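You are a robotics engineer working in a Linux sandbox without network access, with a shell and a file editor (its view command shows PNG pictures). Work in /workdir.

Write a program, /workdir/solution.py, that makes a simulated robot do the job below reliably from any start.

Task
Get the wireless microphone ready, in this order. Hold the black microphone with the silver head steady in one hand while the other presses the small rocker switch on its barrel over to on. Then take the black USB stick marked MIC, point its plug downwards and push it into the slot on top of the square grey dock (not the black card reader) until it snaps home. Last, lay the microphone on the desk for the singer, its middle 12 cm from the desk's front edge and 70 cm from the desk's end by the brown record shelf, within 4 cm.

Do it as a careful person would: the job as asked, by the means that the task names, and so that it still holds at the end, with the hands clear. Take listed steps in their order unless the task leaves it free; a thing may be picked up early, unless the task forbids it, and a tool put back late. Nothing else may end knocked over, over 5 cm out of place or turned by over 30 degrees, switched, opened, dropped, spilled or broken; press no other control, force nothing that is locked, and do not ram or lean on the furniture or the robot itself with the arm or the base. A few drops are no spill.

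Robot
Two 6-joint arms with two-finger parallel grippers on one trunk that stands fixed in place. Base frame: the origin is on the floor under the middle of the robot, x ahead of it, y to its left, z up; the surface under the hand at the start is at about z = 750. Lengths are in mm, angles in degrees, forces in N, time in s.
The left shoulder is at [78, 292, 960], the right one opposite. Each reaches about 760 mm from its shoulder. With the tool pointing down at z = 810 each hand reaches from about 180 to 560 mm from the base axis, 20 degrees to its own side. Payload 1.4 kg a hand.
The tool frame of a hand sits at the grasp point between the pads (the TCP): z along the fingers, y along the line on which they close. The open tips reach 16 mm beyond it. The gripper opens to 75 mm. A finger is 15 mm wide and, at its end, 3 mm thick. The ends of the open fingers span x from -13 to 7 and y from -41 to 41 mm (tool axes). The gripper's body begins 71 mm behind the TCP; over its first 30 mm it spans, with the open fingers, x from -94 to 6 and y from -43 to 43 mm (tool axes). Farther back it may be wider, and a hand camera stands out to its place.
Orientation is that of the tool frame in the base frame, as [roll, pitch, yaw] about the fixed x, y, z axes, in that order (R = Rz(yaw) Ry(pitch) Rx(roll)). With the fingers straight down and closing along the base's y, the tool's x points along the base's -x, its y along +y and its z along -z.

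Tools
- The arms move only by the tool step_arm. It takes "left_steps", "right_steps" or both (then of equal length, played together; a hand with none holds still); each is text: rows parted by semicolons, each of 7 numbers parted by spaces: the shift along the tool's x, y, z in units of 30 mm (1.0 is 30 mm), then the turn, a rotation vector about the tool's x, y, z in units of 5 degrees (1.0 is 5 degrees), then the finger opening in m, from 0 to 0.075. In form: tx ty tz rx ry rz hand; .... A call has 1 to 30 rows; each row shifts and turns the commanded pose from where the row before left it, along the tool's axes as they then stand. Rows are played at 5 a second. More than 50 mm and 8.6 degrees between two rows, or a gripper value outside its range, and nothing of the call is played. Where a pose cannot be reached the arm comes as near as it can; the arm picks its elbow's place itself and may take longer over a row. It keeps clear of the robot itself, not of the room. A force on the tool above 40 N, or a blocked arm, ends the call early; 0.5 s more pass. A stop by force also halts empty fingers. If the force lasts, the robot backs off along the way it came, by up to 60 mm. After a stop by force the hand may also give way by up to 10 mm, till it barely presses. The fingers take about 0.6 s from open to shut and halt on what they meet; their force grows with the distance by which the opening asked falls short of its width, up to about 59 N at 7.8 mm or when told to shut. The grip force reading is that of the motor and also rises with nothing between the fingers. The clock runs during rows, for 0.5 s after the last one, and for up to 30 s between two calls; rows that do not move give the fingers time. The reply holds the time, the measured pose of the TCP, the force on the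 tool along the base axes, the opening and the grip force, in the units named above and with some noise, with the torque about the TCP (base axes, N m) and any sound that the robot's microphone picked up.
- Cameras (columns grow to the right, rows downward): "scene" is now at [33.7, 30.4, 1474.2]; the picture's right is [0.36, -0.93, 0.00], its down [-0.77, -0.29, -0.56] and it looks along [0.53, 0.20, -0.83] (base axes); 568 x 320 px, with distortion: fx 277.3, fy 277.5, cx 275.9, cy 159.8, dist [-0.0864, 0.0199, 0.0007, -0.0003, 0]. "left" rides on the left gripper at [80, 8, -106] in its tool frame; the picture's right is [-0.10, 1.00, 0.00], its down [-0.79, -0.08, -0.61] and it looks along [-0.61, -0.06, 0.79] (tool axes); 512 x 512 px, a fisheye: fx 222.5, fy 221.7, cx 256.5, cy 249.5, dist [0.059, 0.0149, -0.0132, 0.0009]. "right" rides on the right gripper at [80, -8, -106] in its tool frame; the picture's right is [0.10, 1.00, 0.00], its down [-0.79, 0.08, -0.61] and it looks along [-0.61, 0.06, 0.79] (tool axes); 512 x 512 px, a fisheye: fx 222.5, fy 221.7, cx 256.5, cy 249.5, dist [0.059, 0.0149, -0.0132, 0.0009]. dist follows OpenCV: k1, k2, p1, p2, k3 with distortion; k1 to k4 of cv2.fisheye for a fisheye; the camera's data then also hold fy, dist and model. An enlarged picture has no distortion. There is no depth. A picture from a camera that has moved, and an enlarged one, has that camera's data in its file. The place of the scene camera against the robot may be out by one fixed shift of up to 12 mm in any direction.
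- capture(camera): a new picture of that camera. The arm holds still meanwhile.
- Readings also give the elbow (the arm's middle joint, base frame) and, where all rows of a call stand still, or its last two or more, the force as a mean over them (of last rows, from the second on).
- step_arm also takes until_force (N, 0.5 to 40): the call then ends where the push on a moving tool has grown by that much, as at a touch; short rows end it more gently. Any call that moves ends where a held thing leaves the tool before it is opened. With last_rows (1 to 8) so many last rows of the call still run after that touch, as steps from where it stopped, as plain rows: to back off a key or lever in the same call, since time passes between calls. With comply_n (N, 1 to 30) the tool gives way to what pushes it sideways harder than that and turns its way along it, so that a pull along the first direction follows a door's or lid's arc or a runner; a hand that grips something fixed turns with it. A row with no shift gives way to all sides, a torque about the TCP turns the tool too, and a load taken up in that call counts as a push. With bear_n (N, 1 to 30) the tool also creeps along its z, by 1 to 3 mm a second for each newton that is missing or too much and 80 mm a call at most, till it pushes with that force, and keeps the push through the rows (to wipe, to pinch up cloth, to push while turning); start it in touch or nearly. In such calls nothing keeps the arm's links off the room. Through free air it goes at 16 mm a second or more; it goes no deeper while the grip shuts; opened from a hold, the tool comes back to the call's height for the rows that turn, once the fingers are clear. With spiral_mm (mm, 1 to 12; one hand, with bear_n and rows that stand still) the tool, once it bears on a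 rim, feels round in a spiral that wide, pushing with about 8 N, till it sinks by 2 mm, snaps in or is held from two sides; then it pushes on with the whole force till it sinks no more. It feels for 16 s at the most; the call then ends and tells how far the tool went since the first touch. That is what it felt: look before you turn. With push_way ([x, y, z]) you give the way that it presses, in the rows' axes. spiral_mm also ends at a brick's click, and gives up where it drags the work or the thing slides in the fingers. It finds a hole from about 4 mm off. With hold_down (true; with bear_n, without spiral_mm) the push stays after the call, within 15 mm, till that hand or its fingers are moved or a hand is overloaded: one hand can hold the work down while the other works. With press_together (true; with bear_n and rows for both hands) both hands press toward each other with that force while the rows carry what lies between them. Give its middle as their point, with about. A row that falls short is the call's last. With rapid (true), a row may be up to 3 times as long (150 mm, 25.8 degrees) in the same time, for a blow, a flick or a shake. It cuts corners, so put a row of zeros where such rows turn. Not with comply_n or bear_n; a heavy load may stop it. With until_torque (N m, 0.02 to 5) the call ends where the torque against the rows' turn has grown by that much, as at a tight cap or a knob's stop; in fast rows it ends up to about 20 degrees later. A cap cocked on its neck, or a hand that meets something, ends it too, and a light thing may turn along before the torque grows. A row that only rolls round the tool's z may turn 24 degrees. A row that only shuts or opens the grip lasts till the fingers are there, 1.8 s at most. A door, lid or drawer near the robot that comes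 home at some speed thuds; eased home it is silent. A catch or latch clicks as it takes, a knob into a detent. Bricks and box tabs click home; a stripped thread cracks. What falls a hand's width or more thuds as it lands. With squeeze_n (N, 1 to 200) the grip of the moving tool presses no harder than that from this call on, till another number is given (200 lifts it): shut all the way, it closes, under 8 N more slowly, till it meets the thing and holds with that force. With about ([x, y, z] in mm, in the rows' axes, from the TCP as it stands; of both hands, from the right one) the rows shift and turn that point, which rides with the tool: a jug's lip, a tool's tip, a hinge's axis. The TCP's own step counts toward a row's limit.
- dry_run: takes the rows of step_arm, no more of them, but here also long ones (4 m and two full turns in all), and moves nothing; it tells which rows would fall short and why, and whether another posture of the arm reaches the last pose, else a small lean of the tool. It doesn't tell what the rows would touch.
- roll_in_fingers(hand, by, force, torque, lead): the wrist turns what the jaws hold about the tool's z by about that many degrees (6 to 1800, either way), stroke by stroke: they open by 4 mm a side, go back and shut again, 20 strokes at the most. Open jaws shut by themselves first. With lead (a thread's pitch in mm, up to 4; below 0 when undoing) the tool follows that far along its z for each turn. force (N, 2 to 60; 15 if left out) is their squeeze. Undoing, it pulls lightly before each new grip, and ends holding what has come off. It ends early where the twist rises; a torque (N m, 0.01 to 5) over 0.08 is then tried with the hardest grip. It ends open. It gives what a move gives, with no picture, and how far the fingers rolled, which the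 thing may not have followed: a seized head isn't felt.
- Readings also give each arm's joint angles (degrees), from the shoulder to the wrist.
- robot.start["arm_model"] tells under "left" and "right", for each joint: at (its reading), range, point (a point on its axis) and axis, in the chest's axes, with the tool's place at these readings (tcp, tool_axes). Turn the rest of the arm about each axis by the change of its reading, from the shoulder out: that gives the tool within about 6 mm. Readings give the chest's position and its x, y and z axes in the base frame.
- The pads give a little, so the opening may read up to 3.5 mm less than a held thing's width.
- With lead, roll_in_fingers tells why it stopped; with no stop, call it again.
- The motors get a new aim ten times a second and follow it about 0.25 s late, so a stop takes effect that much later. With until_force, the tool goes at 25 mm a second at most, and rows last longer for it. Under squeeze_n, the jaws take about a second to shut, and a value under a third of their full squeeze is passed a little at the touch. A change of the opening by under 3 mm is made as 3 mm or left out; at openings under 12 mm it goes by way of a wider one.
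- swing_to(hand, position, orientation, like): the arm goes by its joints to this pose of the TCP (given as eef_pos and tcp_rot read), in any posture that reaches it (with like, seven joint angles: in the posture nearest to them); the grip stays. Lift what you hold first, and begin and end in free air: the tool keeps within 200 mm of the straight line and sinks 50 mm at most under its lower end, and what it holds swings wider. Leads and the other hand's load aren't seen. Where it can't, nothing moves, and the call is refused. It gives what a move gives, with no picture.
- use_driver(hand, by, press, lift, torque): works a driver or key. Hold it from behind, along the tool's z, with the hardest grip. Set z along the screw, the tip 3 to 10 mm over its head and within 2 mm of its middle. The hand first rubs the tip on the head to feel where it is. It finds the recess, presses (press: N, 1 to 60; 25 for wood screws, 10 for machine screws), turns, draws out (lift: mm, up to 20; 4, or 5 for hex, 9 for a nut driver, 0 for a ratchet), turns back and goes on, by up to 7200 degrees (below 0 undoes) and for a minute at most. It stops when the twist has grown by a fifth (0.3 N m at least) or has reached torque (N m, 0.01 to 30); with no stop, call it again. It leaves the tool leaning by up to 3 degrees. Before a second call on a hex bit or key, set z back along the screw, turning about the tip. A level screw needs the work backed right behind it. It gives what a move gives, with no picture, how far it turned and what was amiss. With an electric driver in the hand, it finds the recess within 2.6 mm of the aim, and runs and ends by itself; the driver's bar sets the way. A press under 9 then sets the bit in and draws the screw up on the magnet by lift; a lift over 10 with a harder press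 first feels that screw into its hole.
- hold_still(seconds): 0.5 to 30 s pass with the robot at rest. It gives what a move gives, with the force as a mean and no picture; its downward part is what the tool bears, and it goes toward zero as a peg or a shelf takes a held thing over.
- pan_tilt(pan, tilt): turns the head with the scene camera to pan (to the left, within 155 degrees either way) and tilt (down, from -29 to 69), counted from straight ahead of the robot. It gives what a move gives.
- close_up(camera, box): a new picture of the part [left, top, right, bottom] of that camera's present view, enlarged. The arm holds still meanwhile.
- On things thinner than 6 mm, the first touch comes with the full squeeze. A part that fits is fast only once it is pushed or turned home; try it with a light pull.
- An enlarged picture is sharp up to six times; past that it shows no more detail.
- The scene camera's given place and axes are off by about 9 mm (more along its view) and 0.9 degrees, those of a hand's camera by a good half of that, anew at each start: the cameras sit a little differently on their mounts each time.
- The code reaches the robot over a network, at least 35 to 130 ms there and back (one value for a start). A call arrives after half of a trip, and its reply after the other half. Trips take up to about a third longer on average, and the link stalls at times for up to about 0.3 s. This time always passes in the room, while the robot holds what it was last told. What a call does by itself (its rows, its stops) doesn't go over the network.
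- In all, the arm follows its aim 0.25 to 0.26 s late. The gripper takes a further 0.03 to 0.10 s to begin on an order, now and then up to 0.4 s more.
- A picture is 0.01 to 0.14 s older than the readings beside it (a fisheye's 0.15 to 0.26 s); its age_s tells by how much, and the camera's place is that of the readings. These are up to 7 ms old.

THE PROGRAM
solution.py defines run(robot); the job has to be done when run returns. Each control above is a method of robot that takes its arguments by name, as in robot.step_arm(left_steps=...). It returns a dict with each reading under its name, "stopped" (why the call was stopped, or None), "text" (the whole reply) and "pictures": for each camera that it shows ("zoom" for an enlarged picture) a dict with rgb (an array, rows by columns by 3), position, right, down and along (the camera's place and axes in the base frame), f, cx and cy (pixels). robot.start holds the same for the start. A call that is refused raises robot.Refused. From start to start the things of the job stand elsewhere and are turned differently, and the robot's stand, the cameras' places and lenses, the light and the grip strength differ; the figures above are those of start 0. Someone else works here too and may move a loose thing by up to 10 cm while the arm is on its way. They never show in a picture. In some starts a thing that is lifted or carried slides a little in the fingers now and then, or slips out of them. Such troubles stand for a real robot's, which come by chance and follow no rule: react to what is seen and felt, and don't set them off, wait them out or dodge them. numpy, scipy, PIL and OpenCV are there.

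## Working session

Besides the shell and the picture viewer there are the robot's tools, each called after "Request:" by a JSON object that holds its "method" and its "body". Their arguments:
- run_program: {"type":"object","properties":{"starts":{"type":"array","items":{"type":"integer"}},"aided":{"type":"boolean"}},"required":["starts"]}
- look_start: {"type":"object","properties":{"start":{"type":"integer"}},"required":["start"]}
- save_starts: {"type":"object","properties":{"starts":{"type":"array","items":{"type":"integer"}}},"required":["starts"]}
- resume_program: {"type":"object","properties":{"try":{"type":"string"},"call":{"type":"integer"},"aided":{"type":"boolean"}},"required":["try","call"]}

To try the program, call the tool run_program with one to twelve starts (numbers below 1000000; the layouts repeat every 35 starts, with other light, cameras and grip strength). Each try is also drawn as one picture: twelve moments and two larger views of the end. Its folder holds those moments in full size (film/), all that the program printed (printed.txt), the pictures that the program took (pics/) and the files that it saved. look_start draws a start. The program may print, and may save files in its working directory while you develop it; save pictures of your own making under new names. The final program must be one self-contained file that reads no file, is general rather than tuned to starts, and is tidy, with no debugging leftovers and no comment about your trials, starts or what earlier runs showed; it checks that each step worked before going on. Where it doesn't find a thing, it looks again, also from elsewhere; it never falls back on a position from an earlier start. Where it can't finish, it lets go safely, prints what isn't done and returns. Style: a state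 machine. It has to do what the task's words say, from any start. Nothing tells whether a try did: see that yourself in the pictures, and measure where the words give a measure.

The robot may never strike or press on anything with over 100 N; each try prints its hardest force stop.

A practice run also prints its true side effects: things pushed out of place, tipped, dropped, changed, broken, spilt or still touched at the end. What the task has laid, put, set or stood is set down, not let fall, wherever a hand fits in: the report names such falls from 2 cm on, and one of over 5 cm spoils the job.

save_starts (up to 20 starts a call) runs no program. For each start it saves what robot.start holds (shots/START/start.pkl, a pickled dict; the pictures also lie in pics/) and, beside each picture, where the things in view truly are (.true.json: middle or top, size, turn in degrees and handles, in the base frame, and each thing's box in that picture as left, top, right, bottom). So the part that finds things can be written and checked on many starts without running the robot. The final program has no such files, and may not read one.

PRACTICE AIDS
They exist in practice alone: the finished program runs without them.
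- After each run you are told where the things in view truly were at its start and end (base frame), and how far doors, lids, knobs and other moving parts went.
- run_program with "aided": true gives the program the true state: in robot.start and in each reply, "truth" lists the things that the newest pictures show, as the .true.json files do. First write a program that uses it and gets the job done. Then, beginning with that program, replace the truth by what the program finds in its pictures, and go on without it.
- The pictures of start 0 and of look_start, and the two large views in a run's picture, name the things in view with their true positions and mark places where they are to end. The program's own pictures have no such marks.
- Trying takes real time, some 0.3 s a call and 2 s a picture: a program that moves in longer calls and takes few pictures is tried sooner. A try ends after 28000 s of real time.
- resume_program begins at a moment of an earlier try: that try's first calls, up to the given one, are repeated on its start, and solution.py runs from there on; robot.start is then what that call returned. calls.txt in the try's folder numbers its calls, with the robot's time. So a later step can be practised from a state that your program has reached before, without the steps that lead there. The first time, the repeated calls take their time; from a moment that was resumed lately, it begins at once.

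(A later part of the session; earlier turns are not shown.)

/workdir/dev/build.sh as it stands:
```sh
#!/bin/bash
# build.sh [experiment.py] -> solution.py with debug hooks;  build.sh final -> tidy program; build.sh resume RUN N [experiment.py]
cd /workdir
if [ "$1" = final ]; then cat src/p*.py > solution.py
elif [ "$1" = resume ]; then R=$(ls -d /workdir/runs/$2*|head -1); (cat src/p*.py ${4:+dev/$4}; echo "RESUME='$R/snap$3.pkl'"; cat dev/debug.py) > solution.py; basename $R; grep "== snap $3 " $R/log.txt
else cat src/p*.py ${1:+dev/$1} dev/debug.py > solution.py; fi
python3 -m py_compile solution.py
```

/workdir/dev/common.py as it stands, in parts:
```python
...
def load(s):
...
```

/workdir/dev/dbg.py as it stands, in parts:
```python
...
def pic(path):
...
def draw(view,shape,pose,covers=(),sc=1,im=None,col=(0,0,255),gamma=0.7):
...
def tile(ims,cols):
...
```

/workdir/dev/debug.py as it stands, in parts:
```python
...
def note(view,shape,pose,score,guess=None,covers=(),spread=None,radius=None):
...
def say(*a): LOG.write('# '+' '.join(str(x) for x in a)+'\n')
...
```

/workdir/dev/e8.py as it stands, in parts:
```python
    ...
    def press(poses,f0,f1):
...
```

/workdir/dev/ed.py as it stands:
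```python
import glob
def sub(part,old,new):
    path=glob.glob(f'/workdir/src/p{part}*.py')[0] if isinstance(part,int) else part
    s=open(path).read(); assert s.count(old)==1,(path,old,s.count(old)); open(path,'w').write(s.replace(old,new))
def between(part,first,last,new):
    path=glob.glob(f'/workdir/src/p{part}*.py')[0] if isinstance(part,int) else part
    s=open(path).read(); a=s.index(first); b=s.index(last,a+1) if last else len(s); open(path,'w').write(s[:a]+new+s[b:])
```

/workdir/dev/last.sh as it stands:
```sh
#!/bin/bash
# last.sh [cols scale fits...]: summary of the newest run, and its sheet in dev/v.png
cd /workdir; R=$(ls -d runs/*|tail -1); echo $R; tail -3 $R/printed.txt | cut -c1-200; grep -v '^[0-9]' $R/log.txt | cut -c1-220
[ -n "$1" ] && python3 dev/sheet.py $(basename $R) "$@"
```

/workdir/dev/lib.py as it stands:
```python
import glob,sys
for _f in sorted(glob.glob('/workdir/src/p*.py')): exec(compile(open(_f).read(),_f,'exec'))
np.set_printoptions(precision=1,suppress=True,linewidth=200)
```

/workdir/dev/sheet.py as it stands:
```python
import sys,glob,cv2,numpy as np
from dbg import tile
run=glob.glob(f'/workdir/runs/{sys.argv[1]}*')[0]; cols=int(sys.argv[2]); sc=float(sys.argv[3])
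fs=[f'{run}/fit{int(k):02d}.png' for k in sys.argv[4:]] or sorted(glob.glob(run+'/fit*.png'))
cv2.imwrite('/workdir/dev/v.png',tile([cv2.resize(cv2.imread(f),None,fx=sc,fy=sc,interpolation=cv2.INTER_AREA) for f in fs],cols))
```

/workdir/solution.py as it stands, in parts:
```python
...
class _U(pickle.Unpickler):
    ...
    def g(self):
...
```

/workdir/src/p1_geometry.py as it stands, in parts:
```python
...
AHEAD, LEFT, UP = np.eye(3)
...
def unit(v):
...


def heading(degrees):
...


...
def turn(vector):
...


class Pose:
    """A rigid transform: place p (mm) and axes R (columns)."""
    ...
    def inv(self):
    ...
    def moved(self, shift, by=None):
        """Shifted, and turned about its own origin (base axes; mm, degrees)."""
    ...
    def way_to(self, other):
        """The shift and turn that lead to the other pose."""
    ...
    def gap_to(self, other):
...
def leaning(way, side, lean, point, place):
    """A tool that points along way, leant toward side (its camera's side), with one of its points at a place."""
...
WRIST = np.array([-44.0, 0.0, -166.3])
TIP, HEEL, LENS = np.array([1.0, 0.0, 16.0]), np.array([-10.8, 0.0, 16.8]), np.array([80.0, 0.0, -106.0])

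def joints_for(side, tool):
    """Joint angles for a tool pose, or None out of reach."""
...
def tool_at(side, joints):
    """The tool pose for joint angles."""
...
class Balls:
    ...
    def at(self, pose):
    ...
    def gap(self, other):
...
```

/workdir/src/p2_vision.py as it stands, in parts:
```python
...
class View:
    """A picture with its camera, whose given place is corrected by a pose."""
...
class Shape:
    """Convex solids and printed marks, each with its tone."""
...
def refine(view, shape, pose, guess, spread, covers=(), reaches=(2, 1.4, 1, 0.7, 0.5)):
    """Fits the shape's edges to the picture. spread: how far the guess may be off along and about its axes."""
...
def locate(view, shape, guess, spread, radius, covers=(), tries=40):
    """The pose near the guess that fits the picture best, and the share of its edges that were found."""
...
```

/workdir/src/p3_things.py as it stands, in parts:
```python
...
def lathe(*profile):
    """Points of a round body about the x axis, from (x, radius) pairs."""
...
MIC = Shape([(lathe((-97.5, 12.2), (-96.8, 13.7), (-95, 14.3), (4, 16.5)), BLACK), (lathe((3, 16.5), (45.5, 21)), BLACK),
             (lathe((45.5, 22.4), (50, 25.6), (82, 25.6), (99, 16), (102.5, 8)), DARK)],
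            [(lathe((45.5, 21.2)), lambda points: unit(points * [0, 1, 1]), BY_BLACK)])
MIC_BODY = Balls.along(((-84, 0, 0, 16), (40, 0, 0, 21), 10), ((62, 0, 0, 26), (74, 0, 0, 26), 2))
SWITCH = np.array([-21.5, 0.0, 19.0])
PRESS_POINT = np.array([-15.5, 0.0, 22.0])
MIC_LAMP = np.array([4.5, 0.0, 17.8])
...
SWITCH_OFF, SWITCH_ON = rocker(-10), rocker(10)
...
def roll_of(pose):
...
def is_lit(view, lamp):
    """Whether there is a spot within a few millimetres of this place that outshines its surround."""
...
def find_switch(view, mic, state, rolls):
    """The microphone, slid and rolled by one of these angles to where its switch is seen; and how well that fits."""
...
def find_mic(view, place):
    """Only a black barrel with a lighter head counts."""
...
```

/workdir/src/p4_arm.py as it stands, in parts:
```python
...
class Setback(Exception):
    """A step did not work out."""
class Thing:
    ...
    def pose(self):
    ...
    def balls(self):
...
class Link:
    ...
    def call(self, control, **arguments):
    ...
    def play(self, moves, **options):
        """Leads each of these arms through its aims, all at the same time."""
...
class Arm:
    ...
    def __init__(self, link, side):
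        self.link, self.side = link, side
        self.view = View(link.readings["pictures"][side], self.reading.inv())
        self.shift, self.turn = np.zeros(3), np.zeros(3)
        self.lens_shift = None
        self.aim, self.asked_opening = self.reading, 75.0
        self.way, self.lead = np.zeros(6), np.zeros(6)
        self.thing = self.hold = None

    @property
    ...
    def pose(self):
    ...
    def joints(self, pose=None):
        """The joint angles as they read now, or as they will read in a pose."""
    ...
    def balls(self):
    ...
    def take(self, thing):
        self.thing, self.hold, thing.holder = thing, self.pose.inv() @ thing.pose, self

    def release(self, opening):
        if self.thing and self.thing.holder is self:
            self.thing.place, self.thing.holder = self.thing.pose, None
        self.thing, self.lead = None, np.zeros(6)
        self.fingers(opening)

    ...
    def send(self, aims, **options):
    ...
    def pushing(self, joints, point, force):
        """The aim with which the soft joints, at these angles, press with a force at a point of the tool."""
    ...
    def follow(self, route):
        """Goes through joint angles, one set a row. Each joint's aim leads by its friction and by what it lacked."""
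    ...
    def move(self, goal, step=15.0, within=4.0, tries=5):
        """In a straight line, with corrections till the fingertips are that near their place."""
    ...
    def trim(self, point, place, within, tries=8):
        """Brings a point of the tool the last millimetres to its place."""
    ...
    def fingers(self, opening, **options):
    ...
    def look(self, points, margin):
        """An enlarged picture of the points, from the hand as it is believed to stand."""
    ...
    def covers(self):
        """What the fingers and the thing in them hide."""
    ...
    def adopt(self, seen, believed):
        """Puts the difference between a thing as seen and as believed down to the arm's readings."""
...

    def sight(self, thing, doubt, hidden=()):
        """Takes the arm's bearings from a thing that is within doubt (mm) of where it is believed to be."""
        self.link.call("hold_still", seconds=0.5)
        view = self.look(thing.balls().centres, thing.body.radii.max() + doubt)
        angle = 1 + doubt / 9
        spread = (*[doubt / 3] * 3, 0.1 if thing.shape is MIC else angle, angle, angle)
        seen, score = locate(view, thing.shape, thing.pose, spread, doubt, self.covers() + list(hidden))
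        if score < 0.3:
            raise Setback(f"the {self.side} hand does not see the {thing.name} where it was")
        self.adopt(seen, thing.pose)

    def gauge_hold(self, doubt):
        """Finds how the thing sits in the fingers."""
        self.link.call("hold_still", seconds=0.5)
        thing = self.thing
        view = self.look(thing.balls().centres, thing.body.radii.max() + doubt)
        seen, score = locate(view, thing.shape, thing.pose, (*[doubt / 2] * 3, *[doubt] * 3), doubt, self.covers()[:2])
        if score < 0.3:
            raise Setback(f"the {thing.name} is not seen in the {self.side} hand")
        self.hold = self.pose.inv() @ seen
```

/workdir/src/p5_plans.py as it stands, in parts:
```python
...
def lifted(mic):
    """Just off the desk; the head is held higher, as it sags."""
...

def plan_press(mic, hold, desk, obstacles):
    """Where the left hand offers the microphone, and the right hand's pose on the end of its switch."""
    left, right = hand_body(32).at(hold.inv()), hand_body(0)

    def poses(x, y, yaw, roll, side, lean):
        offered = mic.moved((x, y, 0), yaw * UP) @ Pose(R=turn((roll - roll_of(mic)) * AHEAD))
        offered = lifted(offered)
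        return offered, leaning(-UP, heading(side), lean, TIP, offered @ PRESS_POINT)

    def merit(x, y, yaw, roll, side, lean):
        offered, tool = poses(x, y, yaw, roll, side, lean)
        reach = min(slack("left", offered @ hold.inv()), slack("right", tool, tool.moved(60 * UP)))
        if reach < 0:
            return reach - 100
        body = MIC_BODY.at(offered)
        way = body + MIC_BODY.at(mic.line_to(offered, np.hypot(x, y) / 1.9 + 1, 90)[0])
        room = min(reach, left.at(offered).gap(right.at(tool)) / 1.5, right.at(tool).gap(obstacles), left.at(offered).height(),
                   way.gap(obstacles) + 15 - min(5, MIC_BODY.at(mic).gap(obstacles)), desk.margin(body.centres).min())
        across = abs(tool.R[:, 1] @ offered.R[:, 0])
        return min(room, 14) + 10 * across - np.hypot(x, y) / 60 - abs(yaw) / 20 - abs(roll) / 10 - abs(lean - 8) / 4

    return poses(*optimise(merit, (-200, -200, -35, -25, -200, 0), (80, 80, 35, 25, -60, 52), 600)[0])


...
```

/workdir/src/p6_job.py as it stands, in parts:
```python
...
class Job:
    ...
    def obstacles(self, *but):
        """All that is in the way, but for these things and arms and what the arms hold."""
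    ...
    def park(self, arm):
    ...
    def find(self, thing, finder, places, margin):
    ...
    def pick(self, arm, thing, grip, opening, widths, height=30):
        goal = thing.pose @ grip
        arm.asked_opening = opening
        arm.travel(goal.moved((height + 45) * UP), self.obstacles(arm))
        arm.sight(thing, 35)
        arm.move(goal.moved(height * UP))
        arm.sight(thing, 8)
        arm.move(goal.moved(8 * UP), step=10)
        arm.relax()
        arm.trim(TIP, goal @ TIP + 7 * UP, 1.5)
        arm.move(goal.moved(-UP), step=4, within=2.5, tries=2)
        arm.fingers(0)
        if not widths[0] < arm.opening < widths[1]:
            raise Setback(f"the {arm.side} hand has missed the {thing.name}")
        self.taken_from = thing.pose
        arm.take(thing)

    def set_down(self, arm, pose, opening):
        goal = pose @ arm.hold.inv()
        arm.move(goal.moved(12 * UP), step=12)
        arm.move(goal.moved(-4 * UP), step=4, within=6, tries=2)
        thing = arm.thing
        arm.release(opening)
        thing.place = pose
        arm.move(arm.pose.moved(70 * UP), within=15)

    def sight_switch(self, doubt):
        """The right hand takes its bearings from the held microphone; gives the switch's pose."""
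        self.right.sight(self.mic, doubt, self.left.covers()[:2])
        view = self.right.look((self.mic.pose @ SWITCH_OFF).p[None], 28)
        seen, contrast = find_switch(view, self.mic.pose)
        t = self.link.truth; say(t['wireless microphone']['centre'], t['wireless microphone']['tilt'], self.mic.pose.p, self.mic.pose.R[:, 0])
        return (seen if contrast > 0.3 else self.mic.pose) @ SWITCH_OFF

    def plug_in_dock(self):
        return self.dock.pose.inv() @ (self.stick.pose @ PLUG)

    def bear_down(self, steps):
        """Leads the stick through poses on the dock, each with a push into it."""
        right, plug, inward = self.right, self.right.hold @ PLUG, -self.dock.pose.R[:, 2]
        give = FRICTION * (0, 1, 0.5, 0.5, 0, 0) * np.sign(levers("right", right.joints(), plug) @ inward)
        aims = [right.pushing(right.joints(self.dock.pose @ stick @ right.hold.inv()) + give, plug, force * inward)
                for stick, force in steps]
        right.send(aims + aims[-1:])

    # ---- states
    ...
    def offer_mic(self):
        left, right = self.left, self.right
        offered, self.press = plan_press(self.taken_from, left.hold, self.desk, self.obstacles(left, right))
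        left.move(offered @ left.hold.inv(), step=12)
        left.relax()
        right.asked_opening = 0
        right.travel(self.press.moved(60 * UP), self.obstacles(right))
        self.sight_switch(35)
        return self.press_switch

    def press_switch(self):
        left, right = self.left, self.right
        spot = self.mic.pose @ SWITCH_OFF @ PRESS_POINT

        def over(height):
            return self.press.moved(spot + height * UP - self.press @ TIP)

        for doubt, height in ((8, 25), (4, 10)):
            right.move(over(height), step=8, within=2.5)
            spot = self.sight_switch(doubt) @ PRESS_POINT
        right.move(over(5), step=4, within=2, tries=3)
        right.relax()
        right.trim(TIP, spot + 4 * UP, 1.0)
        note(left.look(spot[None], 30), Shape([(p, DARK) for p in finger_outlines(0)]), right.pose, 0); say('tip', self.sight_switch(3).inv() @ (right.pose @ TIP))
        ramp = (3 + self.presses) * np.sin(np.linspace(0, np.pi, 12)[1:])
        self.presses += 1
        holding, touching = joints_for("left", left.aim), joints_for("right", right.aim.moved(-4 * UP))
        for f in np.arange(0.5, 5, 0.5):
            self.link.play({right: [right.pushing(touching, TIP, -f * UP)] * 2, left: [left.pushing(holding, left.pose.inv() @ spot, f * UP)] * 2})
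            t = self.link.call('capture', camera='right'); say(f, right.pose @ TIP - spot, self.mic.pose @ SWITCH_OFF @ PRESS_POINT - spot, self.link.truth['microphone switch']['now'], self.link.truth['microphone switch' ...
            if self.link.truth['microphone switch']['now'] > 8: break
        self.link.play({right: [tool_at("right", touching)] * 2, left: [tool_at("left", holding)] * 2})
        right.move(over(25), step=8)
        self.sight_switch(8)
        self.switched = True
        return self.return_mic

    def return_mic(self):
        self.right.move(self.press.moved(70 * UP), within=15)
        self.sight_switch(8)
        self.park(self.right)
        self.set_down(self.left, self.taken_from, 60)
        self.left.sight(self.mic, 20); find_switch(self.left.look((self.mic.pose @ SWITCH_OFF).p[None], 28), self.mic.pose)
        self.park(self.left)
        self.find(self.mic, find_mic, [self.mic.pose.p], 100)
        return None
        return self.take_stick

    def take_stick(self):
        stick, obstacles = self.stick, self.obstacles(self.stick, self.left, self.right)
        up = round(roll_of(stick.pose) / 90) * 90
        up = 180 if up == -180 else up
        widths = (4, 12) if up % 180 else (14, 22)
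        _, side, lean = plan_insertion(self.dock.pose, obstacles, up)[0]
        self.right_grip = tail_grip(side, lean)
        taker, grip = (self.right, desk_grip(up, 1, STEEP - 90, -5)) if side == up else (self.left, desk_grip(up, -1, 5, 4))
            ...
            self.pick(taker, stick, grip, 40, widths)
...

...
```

View /workdir/dev/v.png

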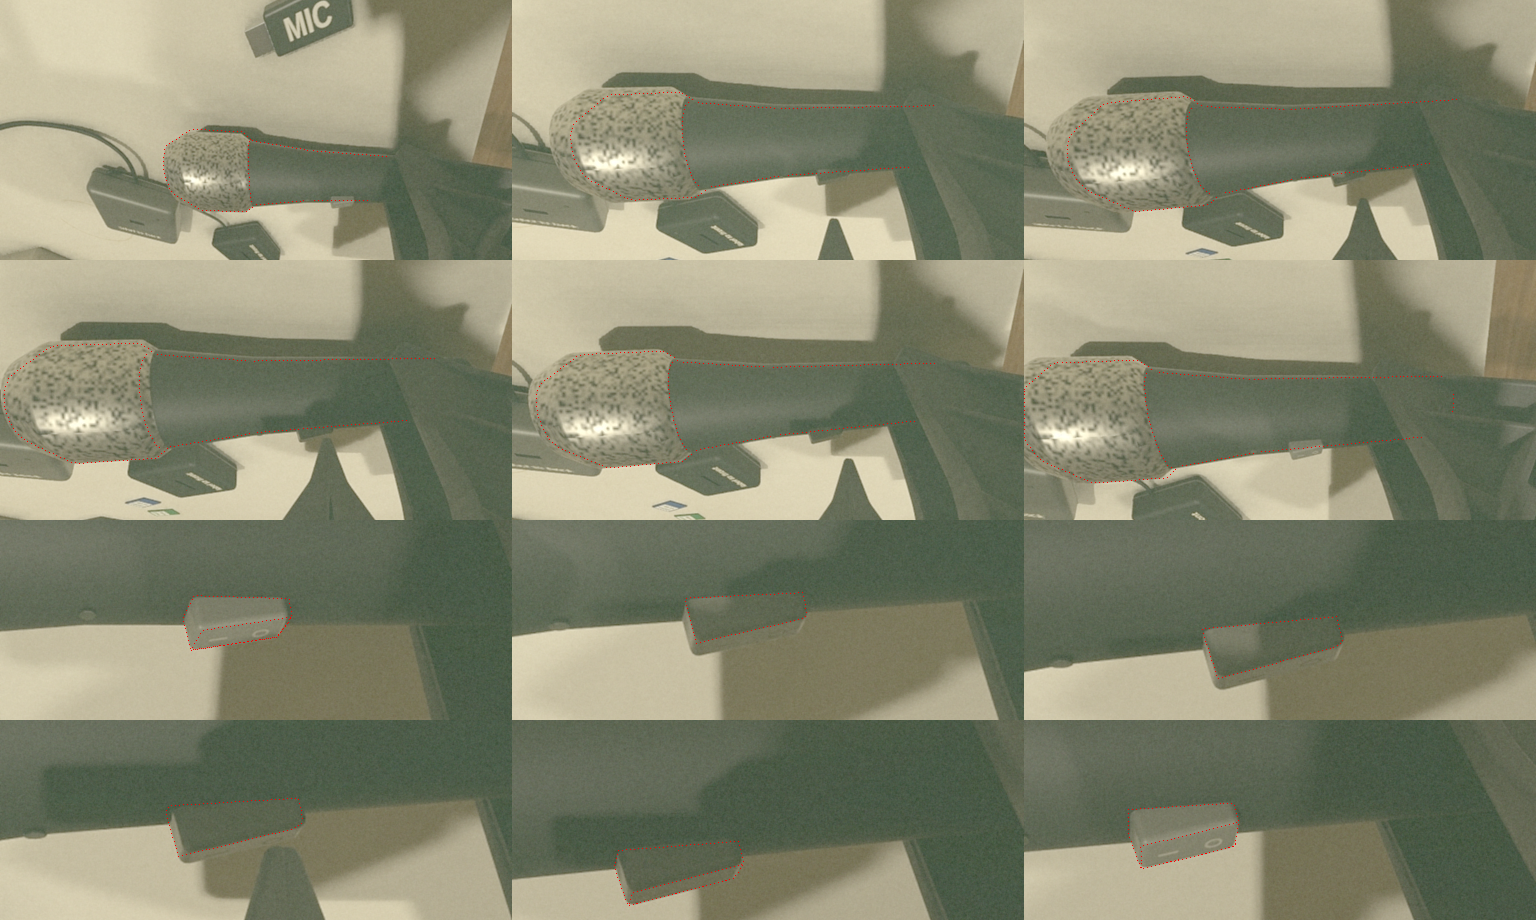

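```bash
cd /workdir/dev
cat > /tmp/ed1.py <<'EOF'
from ed import *
sub(5,"- abs(lean - 8) / 4","- abs(lean - 20) / 4")
sub(5,"leaning(-UP, heading(side), lean, TIP, offered @ PRESS_POINT)","leaning(-UP, heading(side), lean, FINGER_END, offered @ PRESS_POINT)")
sub(5,"def plan_press(",'''def plan_rest(mic, obstacles):
    """A place near the microphone's own with room to lay it down."""
    places = [mic.moved((x, y, 0)) for x in range(-30, 31, 10) for y in range(-30, 31, 10)]
    return max(places, key=lambda place: min(MIC_BODY.at(place).gap(obstacles), 25) - mic.gap_to(place)[0] / 4)


def plan_press(''')
sub(1,"TIP, HEEL, LENS = np.array([1.0, 0.0, 16.0]), np.array([-10.8, 0.0, 16.8]), np.array([80.0, 0.0, -106.0])",
      "TIP, FINGER_END, HEEL = np.array([[1.0, 0.0, 16.0], [-3.5, 0.0, 16.3], [-10.8, 0.0, 16.8]])")
between(4,"    def sight(self","    def gauge_hold",'''    def observe(self, thing, doubt, twist, covers):
        """Where a thing is seen that is within doubt (mm) and about twist (degrees) of where it is believed to be."""
        self.link.call("hold_still", seconds=0.5)
        view = self.look(thing.balls().centres, thing.body.radii.max() + doubt)
        spread = (*[doubt / 3] * 3, 0.1 if thing.shape is MIC else twist, twist, twist)
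        seen, score = locate(view, thing.shape, thing.pose, spread, doubt, covers)
        if score < 0.35:
            raise Setback(f"the {self.side} hand does not see the {thing.name} where it should be")
        return seen

    def sight(self, thing, doubt, twist, hidden=()):
        """Takes the arm's bearings from a thing."""
        self.adopt(self.observe(thing, doubt, twist, self.covers() + list(hidden)), thing.pose)

''')
between(4,"    def gauge_hold",None,'''    def gauge_hold(self, doubt):
        """Finds how the thing sits in the fingers."""
        self.hold = self.pose.inv() @ self.observe(self.thing, doubt, doubt, self.covers()[:2])
''')
sub(4,"self.thing, self.lead = None, np.zeros(6)","self.thing = None")
sub(4,"        self.thing = self.hold = None\n","        self.thing = self.hold = self.empty_lead = None\n")
sub(4,"self.pose.inv() @ thing.pose, self\n","self.pose.inv() @ thing.pose, self\n        self.empty_lead = self.lead.copy()\n")
sub(6,"arm.sight(thing, 35)","arm.sight(thing, 35, 4)")
sub(6,"arm.sight(thing, 8)","arm.sight(thing, 8, 1)")
between(6,"    def set_down","    def plug_in_dock",'''    def set_down(self, arm, pose, opening):
        """The desk takes the weight before the fingers open, and they open a little at first: round things roll."""
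        goal, thing = pose @ arm.hold.inv(), arm.thing
        arm.move(goal.moved(8 * UP), step=6)
        arm.move(goal, step=3, within=3, tries=2)
        resting, loaded, arm.lead = arm.joints(goal), arm.lead, arm.empty_lead
        arm.way[:] = 0
        arm.send([tool_at(arm.side, resting + lead) for lead in np.linspace(loaded, arm.lead, 5)])
        arm.fingers(arm.opening + 4)
        arm.release(opening)
        thing.place = pose
        arm.move(arm.pose.moved(70 * UP), within=15)

    def see_switch(self, doubt):
        """The right hand takes its bearings from the held microphone and its switch; tells whether that is on."""
        left, right, mic = self.left, self.right, self.mic
        right.sight(mic, doubt, doubt / 8, left.covers()[:2])
        view = right.look((mic.pose @ SWITCH)[None], 30)
        (off, off_fit), (on, on_fit) = (find_switch(view, mic.pose, state, range(-40, 41, 10)) for state in (SWITCH_OFF, SWITCH_ON))
        seen = on if on_fit > off_fit else off
        if max(on_fit, off_fit) > 0.6:
            rolled = mic.pose @ Pose(R=turn(roll_of(mic.pose.inv() @ seen) * AHEAD))
            left.hold = left.pose.inv() @ rolled
            right.shift += rolled @ SWITCH - seen @ SWITCH
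        say('lit', is_lit(view, seen @ MIC_LAMP))
        return on_fit > off_fit

''')
sub(6,"self.sight_switch(35)","self.see_switch(35)")
between(6,"    def press_switch","    def take_stick",'''    def press_switch(self):
        left, right = self.left, self.right

        def spot(height=0):
            return self.mic.pose @ PRESS_POINT + height * UP

        def over(height):
            return self.press.moved(spot(height) - self.press @ FINGER_END)

        for doubt, height in ((10, 28), (5, 12)):
            right.move(over(height), step=8, within=2.5)
            self.see_switch(doubt)
        right.move(over(6), step=3, within=2, tries=3)
        right.trim(FINGER_END, spot(6), 1.2)
        self.see_switch(4); say('tip', self.mic.pose.inv() @ (right.pose @ FINGER_END) - PRESS_POINT)
        s0 = spot()
        right.follow([right.joints(over(height)) for height in (4, 2, 0, -2, -4)])
        holding, touching = joints_for("left", left.aim), joints_for("right", right.aim)
        for f in np.arange(0, 8, 0.7):
            self.link.play({right: [right.pushing(touching, FINGER_END, -f * UP)] * 2, left: [left.pushing(holding, left.hold @ PRESS_POINT, f * UP)] * 2})
            t = self.link.call('capture', camera='right'); T = self.link.truth; say(round(f, 1), right.pose @ FINGER_END - s0, spot() - s0, T['microphone switch']['now'], T['microphone switch']['centre'], T['wireless microphone']['tilt'], self.link.sounds)
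            if T['microphone switch']['now'] > 8: break
        note(right.look(spot()[None], 30), SWITCH_ON, self.mic.pose, 0)
        self.link.play({right: [right.pushing(touching, FINGER_END, -g * UP) for g in np.linspace(f, 0, 4)], left: [left.pushing(holding, left.hold @ PRESS_POINT, g * UP) for g in np.linspace(f, 0, 4)]})
        right.move(over(28), step=8)
        self.switched = self.see_switch(10)
        return self.return_mic

    def return_mic(self):
        left, right = self.left, self.right
        right.move(self.press.moved(70 * UP), within=15)
        self.park(right)
        place = plan_rest(self.taken_from, self.obstacles(left))
        left.move(lifted(place) @ left.hold.inv(), step=12)
        self.set_down(left, place, 60)
        self.park(left)
        self.find(self.mic, find_mic, [self.mic.pose.p], 100)
        return None
        return self.take_stick

''')
EOF
PYTHONPATH=. python3 /tmp/ed1.py; grep -n "LENS\|sight(" ../src/*.py | cut -c1-140; ./build.sh
```

```text
../src/p4_arm.py:242:    def sight(self, thing, doubt, twist, hidden=()):
../src/p6_job.py:44:        arm.sight(thing, 35, 4)
../src/p6_job.py:46:        arm.sight(thing, 8, 1)
../src/p6_job.py:73:        right.sight(mic, doubt, doubt / 8, left.covers()[:2])
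../src/p6_job.py:230:            right.sight(stick, doubt, left.covers()[:2])
../src/p6_job.py:244:        right.sight(dock, 35)
../src/p6_job.py:246:        right.sight(dock, 8)
```

Request:
{"method": "run_program", "body": {"starts": [0], "aided": true}}

```text
start 0: the program crashed; ended at 88 s after 46 calls; force stops 0; side effects: microphone is still touched; picture: runs/032_start0/film.png
truly, at the start (base frame, mm): wireless microphone middle [557.0, 137.0, 772.0], turned -135.0 degrees; microphone switch middle [552.0, 159.0, 787.0], turned to -10.0 degrees (shut -10.0, open 10.0); usb dock middle [638.0, -63.0, 766.0], turned 92.0 degrees; desk front top [173.0, -315.0, 750.0], turned -135.0 degrees; pitch wheel middle [417.0, -368.0, 790.0], turned to -0.0 degrees (shut -40.0, open 40.0); modulation wheel middle [396.0, -389.0, 790.0], turned to -0.0 degrees (shut 0.0, open 80.0); volume slider middle [374.0, -412.0, 813.0], slid to 22.0 (shut 0.0, open 44.0); octave down button middle [461.0, -409.0, 807.0], slid to -0.0 (shut 0.0, open 2.0); octave up button middle [440.0, -431.0, 807.0], slid to -0.0 (shut 0.0, open 2.0); first octave c key middle [358.0, -442.0, 799.0], turned to -0.0 degrees (shut 0.0, open 3.0); midi keyboard power switch middle [418.0, -454.0, 808.0], turned to 10.0 degrees (shut -10.0, open 10.0); first octave d key middle [341.0, -462.0, 799.0], turned to -0.0 degrees (shut 0.0, open 3.0); first octave c sharp key middle [373.0, -473.0, 804.0], turned to -0.0 degrees (shut 0.0, open 3.0); first octave e key middle [322.0, -480.0, 799.0], turned to -0.0 degrees (shut 0.0, open 3.0); first octave d sharp key middle [353.0, -494.0, 804.0], turned to -0.0 degrees (shut 0.0, open 3.0); first octave f key middle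 [307.0, -493.0, 799.0], turned to -0.0 degrees (shut 0.0, open 3.0)
truly, at the end (base frame, mm): wireless microphone middle [513.0, 18.0, 779.0], turned -145.0 degrees; microphone switch middle [507.0, 41.0, 795.0], turned to -10.0 degrees (shut -10.0, open 10.0); usb dock middle [638.0, -63.0, 766.0], turned 92.0 degrees; desk front top [173.0, -315.0, 750.0], turned -135.0 degrees; microphone receiver middle [445.0, 21.0, 754.0], turned -135.0 degrees; reader cord middle [622.0, -37.0, 755.0]; card reader middle [658.0, 50.0, 763.0], turned -136.0 degrees; usb stick middle [580.0, -204.0, 754.0], turned -65.0 degrees; usb stick middle [620.0, -224.0, 754.0], turned -57.0 degrees; memory card middle [811.0, 25.0, 751.0], turned -125.0 degrees; usb stick middle [617.0, -270.0, 754.0], turned -35.0 degrees; usb stick middle [597.0, -316.0, 754.0], turned -73.0 degrees; memory card middle [852.0, 51.0, 751.0], turned -150.0 degrees; pitch wheel middle [417.0, -368.0, 790.0], turned to -0.0 degrees (shut -40.0, open 40.0); top drawer unit drawer middle [787.0, 104.0, 503.0], slid to 0.0 (shut 0.0, open 455.0); modulation wheel middle [396.0, -389.0, 790.0], turned to -0.0 degrees (shut 0.0, open 80.0)
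truly, parts that move: microphone switch turns from -10 (shut) to 10 (open) degrees: -10 at the start, -10 to -10 on the way, -10 at the end; pitch wheel turns from -40 (shut) to 40 (open) degrees: -0 at the start, -0 to -0 on the way, -0 at the end; modulation wheel turns from 0 (shut) to 80 (open) degrees: -0 at the start, -0 to -0 on the way, -0 at the end; volume slider slides from 0 (shut) to 44 (open) mm: 22 at the start, 22 to 22 on the way, 22 at the end; octave down button slides from 0 (shut) to 2 (open) mm: -0 at the start, -0 to -0 on the way, -0 at the end; octave up button slides from 0 (shut) to 2 (open) mm: -0 at the start, -0 to -0 on the way, -0 at the end; first octave c key turns from 0 (shut) to 3 (open) degrees: -0 at the start, -0 to -0 on the way, -0 at the end; midi keyboard power switch turns from -10 (shut) to 10 (open) degrees: 10 at the start, 10 to 10 on the way, 10 at the end
Traceback (most recent call last):
  File "solution.py", line 1304, in run
    try: _run(robot)
         ~~~~^^^^^^^
  File "solution.py", line 1236, in run
    state = state()
  File "solution.py", line 1289, in g
    try: return f(self)
                ~^^^^^^
  File "solution.py", line 1137, in press_switch
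    self.see_switch(doubt)
    ~~~~~~~~~~~~~~~^^^^^^^
  File "solution.py", line 1049, in see_switch
    right.sight(mic, doubt, doubt / 8, left.covers()[:2])
    ~~~~~~~~~~~^^^^^^^^^^^^^^^^^^^^^^^^^^^^^^^^^^^^^^^^^^
  File "solution.py", line 826, in sight
    self.adopt(self.observe(thing, doubt, twist, self.covers() + list(hidden)), thing.pose)
               ~~~~~~~~~~~~^^^^^^^^^^^^^^^^^^^^^^^^^^^^^^^^^^^^^^^^^^^^^^^^^^^
  File "solution.py", line 821, in observe
    raise Setback(f"the {self.side} hand does not see the {thing.name} where it should be")
<run_path>.Setback: the right hand does not see the microphone where it should be
```

```bash
cd /workdir && dev/last.sh 5 0.6
```

```text
runs/032_start0
  File "solution.py", line 821, in observe
    raise Setback(f"the {self.side} hand does not see the {thing.name} where it should be")
<run_path>.Setback: the right hand does not see the microphone where it should be
== snap 0 clear_hands call 0 t 0.0
== snap 1 survey call 3 t 9.2
== snap 2 gauge_cameras call 9 t 11.6
   fit 0 other 0.58 [-6.   1.6  3.6] [-0.1 -0.   0.1]
   fit 1 other 0.58 [2.7 1.2 2.1] [ 0.1 -0.1  0. ]
== snap 3 take_mic call 17 t 40.0
   fit 2 mic 0.76 [11.4 14.9 -1.6] [ 0.2 -0.  -1.8]
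   fit 3 mic 0.54 [-4.  -0.7 -0.8] [0.1 0.1 0.7]
== snap 4 offer_mic call 32 t 64.5
   fit 4 mic 0.41 [-6.8 25.2 -2. ] [ 2.8  0.4 -4.9]
   fit 5 off 0.68 [ 1.7 -4.6  0.3] [-12.7  25.5  -5.2]
   fit 6 on 0.53 [ 0.5 -4.1 -0.6] [-16.   31.9  -6.4]
# lit False
== snap 5 press_switch call 39 t 77.5
   fit 7 mic 0.34 [ 1.8  8.2 -1.4] [0.  0.2 0.7]
!! press_switch: the right hand does not see the microphone where it should be
```

```bash
cd /workdir/dev && python3 sheet.py 032 3 0.9 2 3 4 5 6 7
```

```text
(no output)
```

View /workdir/dev/v.png

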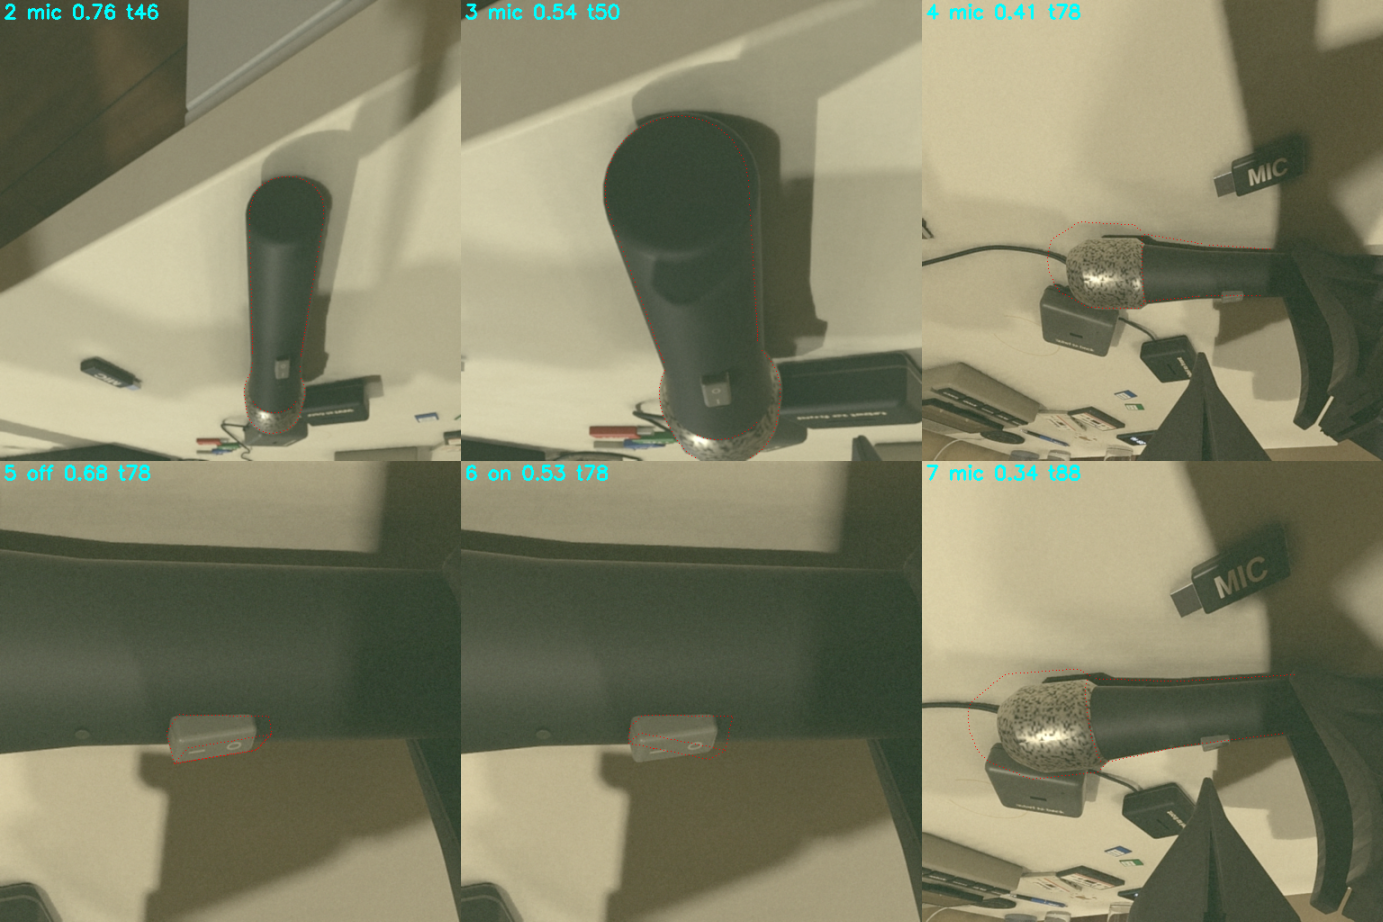

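```bash
cd /workdir/dev && grep -n "^[0-9]" ../runs/032_start0/log.txt | sed -n '18,36p' | cut -c1-170; cat > t10.py <<'EOF'
from lib import *
import pickle,time
from dbg import *
ims=[]
for run,k in (('032',4),('032',7),('029',4),('029',6),('029',8),('029',11)):
    f=pickle.load(open(f'../runs/{run}_start0/fits.pkl','rb'))[k]; v=View(f['pic']); g=Pose(*f['guess']); cv=f['covers']; d=55; a=4
    t=time.time(); M,sc=locate(v,MIC,g,(d/3,d/3,d/3,.1,a,a),d,cv,tries=60)
    print(k,round(sc,2),*g.way_to(M),round(time.time()-t,1))
    ims.append(draw(v,MIC,M,cv,gamma=.5)[180:400])
    ims.append(draw(v,MIC,M,cv,im=cv2.cvtColor(np.uint8(v.layers[1]*100),cv2.COLOR_GRAY2BGR))[180:400])
cv2.imwrite('v.png',tile(ims[0:6:2]+ims[1:6:2]+ims[6::2]+ims[7::2],3))
EOF
python3 t10.py
```

```text
26:31 63.1 l n4  [538.1, 208.8, 774.2] [179.7, 55.1, 109.8] F[-0.1, -0.8, -4.4] o30.6/59.0 
27:32 64.5 l n4  [542.0, 208.1, 782.5] [178.3, 55.8, 108.9] F[3.2, 1.1, -4.0] o30.6/58.9 
29:33 68.5 l n14  [477.1, 81.9, 778.6] [-178.7, 55.7, 116.1] F[3.1, 0.5, -4.8] o30.6/58.7 
30:34 69.6 l n3  [481.8, 82.2, 780.8] [179.1, 55.9, 114.8] F[0.8, 0.0, -4.9] o30.6/59.1 
31:35 70.8 l n3  [481.3, 82.3, 780.6] [179.7, 56.0, 115.3] F[1.5, -0.4, -2.5] o30.6/58.9 
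32:36 76.4 r n25  [490.2, 5.1, 887.6] [179.9, 20.1, -157.3] F[-5.0, -4.2, -0.8] o0.0/43.6 
38:40 82.3 r n8  [494.0, 23.3, 848.3] [177.2, 20.0, -163.1] F[-5.2, -4.4, -0.1] o0.0/43.9 
39:41 83.4 r n3  [493.9, 25.1, 848.9] [177.3, 20.4, -163.0] F[4.7, 3.7, -1.3] o0.0/43.8 
40:42 84.6 r n3  [493.6, 24.7, 849.3] [177.2, 20.2, -163.4] F[0.8, 0.1, -2.8] o0.0/43.1 
41:43 85.8 r n3  [495.7, 25.7, 855.1] [177.0, 21.1, -163.2] F[5.5, 3.2, -0.3] o0.0/43.3 
42:44 86.9 r n3  [492.6, 24.5, 851.3] [176.7, 20.2, -163.1] F[2.9, 2.3, 1.0] o0.0/43.8 
4 0.59 [ 13.3  31.3 -24.7] [ 4.5  1.7 -3.1] 3.3
7 0.52 [ 24.    9.6 -21.2] [-2.3 -0.9  0.9] 3.3
4 0.71 [ 20.6  30.2 -24.7] [ 2.7  1.1 -0.2] 2.5
6 0.64 [ 19.5   4.6 -11. ] [3.3 2.2 4.3] 2.5
8 0.64 [19.5  2.9 -8.7] [0.4 0.9 3.8] 2.7
11 0.63 [18.   0.7 -7. ] [2.  1.2 1.8] 2.7
```

View /workdir/dev/v.png

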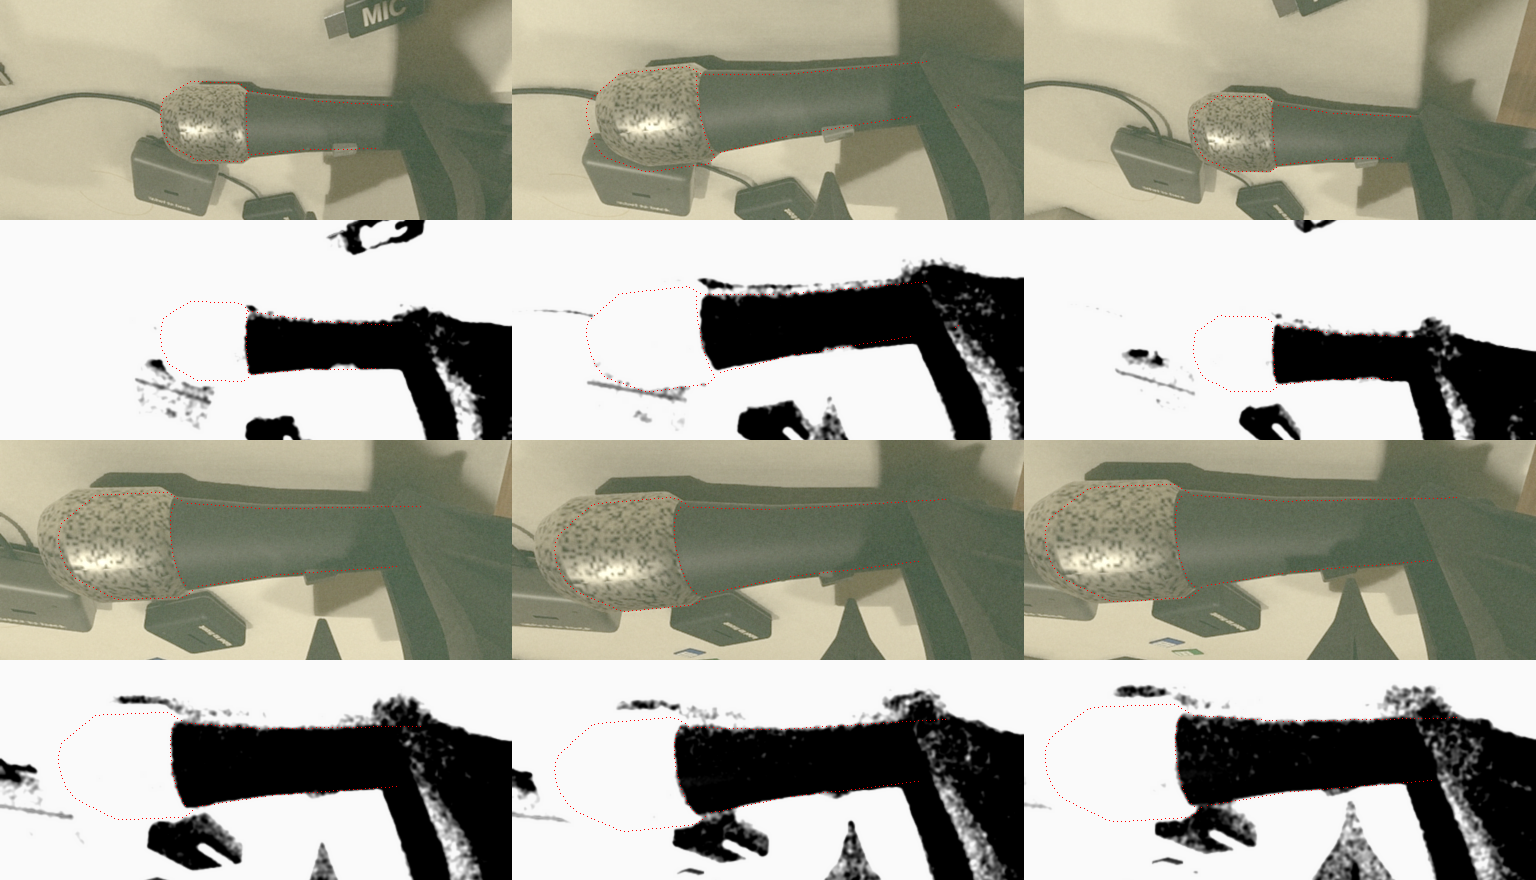

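```bash
cd /workdir/dev && cat > t13.py <<'EOF'
from lib import *
import pickle,glob
from dbg import *
def mk(a,b,c,k,h,e): return Shape([(lathe((-97.5,a-2.1),(-96.8,a-.6),(-95,a),(k+1,b)),BLACK),(lathe((k,b),(45.5,c)),BLACK),(lathe((45.5,22.4),(50,25.6),(h,25.6),(e-3.5,16),(e,8)),DARK)],[(lathe((45.5,21.2)),lambda p:unit(p*[0,1,1]),BY_BLACK)])
P=np.array([15.1,17.3,21.4,3,82,102.5]); S=mk(*P); data=[]
for run,k in (('032',2),('032',3),('032',4),('032',7),('029',4),('029',6),('029',8),('029',11),('029',13),('029',15),('029',17)):
    f=pickle.load(open(f'../runs/{run}_start0/fits.pkl','rb'))[k]; v=View(f['pic']); g=Pose(*f['guess']); cv=f['covers']; sp=(18,18,18,.1,4,4)
    data.append([v,locate(v,S,g,sp,45,cv,tries=60)[0],g,sp,cv])
for s in range(1,13,2):
    T,_=pickle.load(open(f'../runs/005_start{s}/log.pkl','rb')); v=View(pic(sorted(glob.glob(f'../runs/005_start{s}/pics/*zoom*.png'))[0]))
    M=find_mic(v,np.array(T['wireless microphone']['centre'],float))[0]; data.append([v,M,M,(8,8,8,.1,1,3),()])
def total(P,keep=False):
    S=mk(*P); r=[refine(v,S,M,g,sp,cv) for v,M,g,sp,cv in data]
    if keep:
        for d,x in zip(data,r): d[1]=x[0]
        print(P,np.round([x[1] for x in r],2).tolist())
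    return np.mean([x[1] for x in r])
for it in range(3):
    best=total(P,True)
    for i,st in enumerate((.3,.3,.3,2,1.5,1)):
        for sg in (1,-1):
            Q=P.copy(); Q[i]+=sg*st; t=total(Q)
            if t>best: best,P=t,Q; break
total(P,True); S=mk(*P)
cv2.imwrite('v.png',tile([draw(v,S,M,cv,gamma=.5)[180:400] for v,M,g,sp,cv in data[2:10]],3))
EOF
time python3 t13.py
```

```text
[ 15.1  17.3  21.4   3.   82.  102.5] [0.78, 0.66, 0.56, 0.67, 0.66, 0.63, 0.57, 0.57, 0.63, 0.55, 0.67, 0.51, 0.54, 0.54, 0.47, 0.45, 0.54]
[ 15.4  17.   21.1   5.   83.5 102.5] [0.79, 0.69, 0.57, 0.57, 0.71, 0.67, 0.63, 0.61, 0.61, 0.6, 0.75, 0.51, 0.55, 0.5, 0.54, 0.47, 0.58]
[ 15.4  17.   21.1   5.   82.  102.5] [0.8, 0.68, 0.58, 0.57, 0.72, 0.66, 0.64, 0.62, 0.61, 0.62, 0.76, 0.52, 0.55, 0.5, 0.53, 0.47, 0.58]
[ 15.4  17.   21.1   5.   82.  102.5] [0.8, 0.68, 0.57, 0.57, 0.72, 0.66, 0.63, 0.6, 0.61, 0.61, 0.76, 0.52, 0.54, 0.5, 0.53, 0.46, 0.58]
real	0m47.716s
user	0m47.473s
sys	0m0.500s
```

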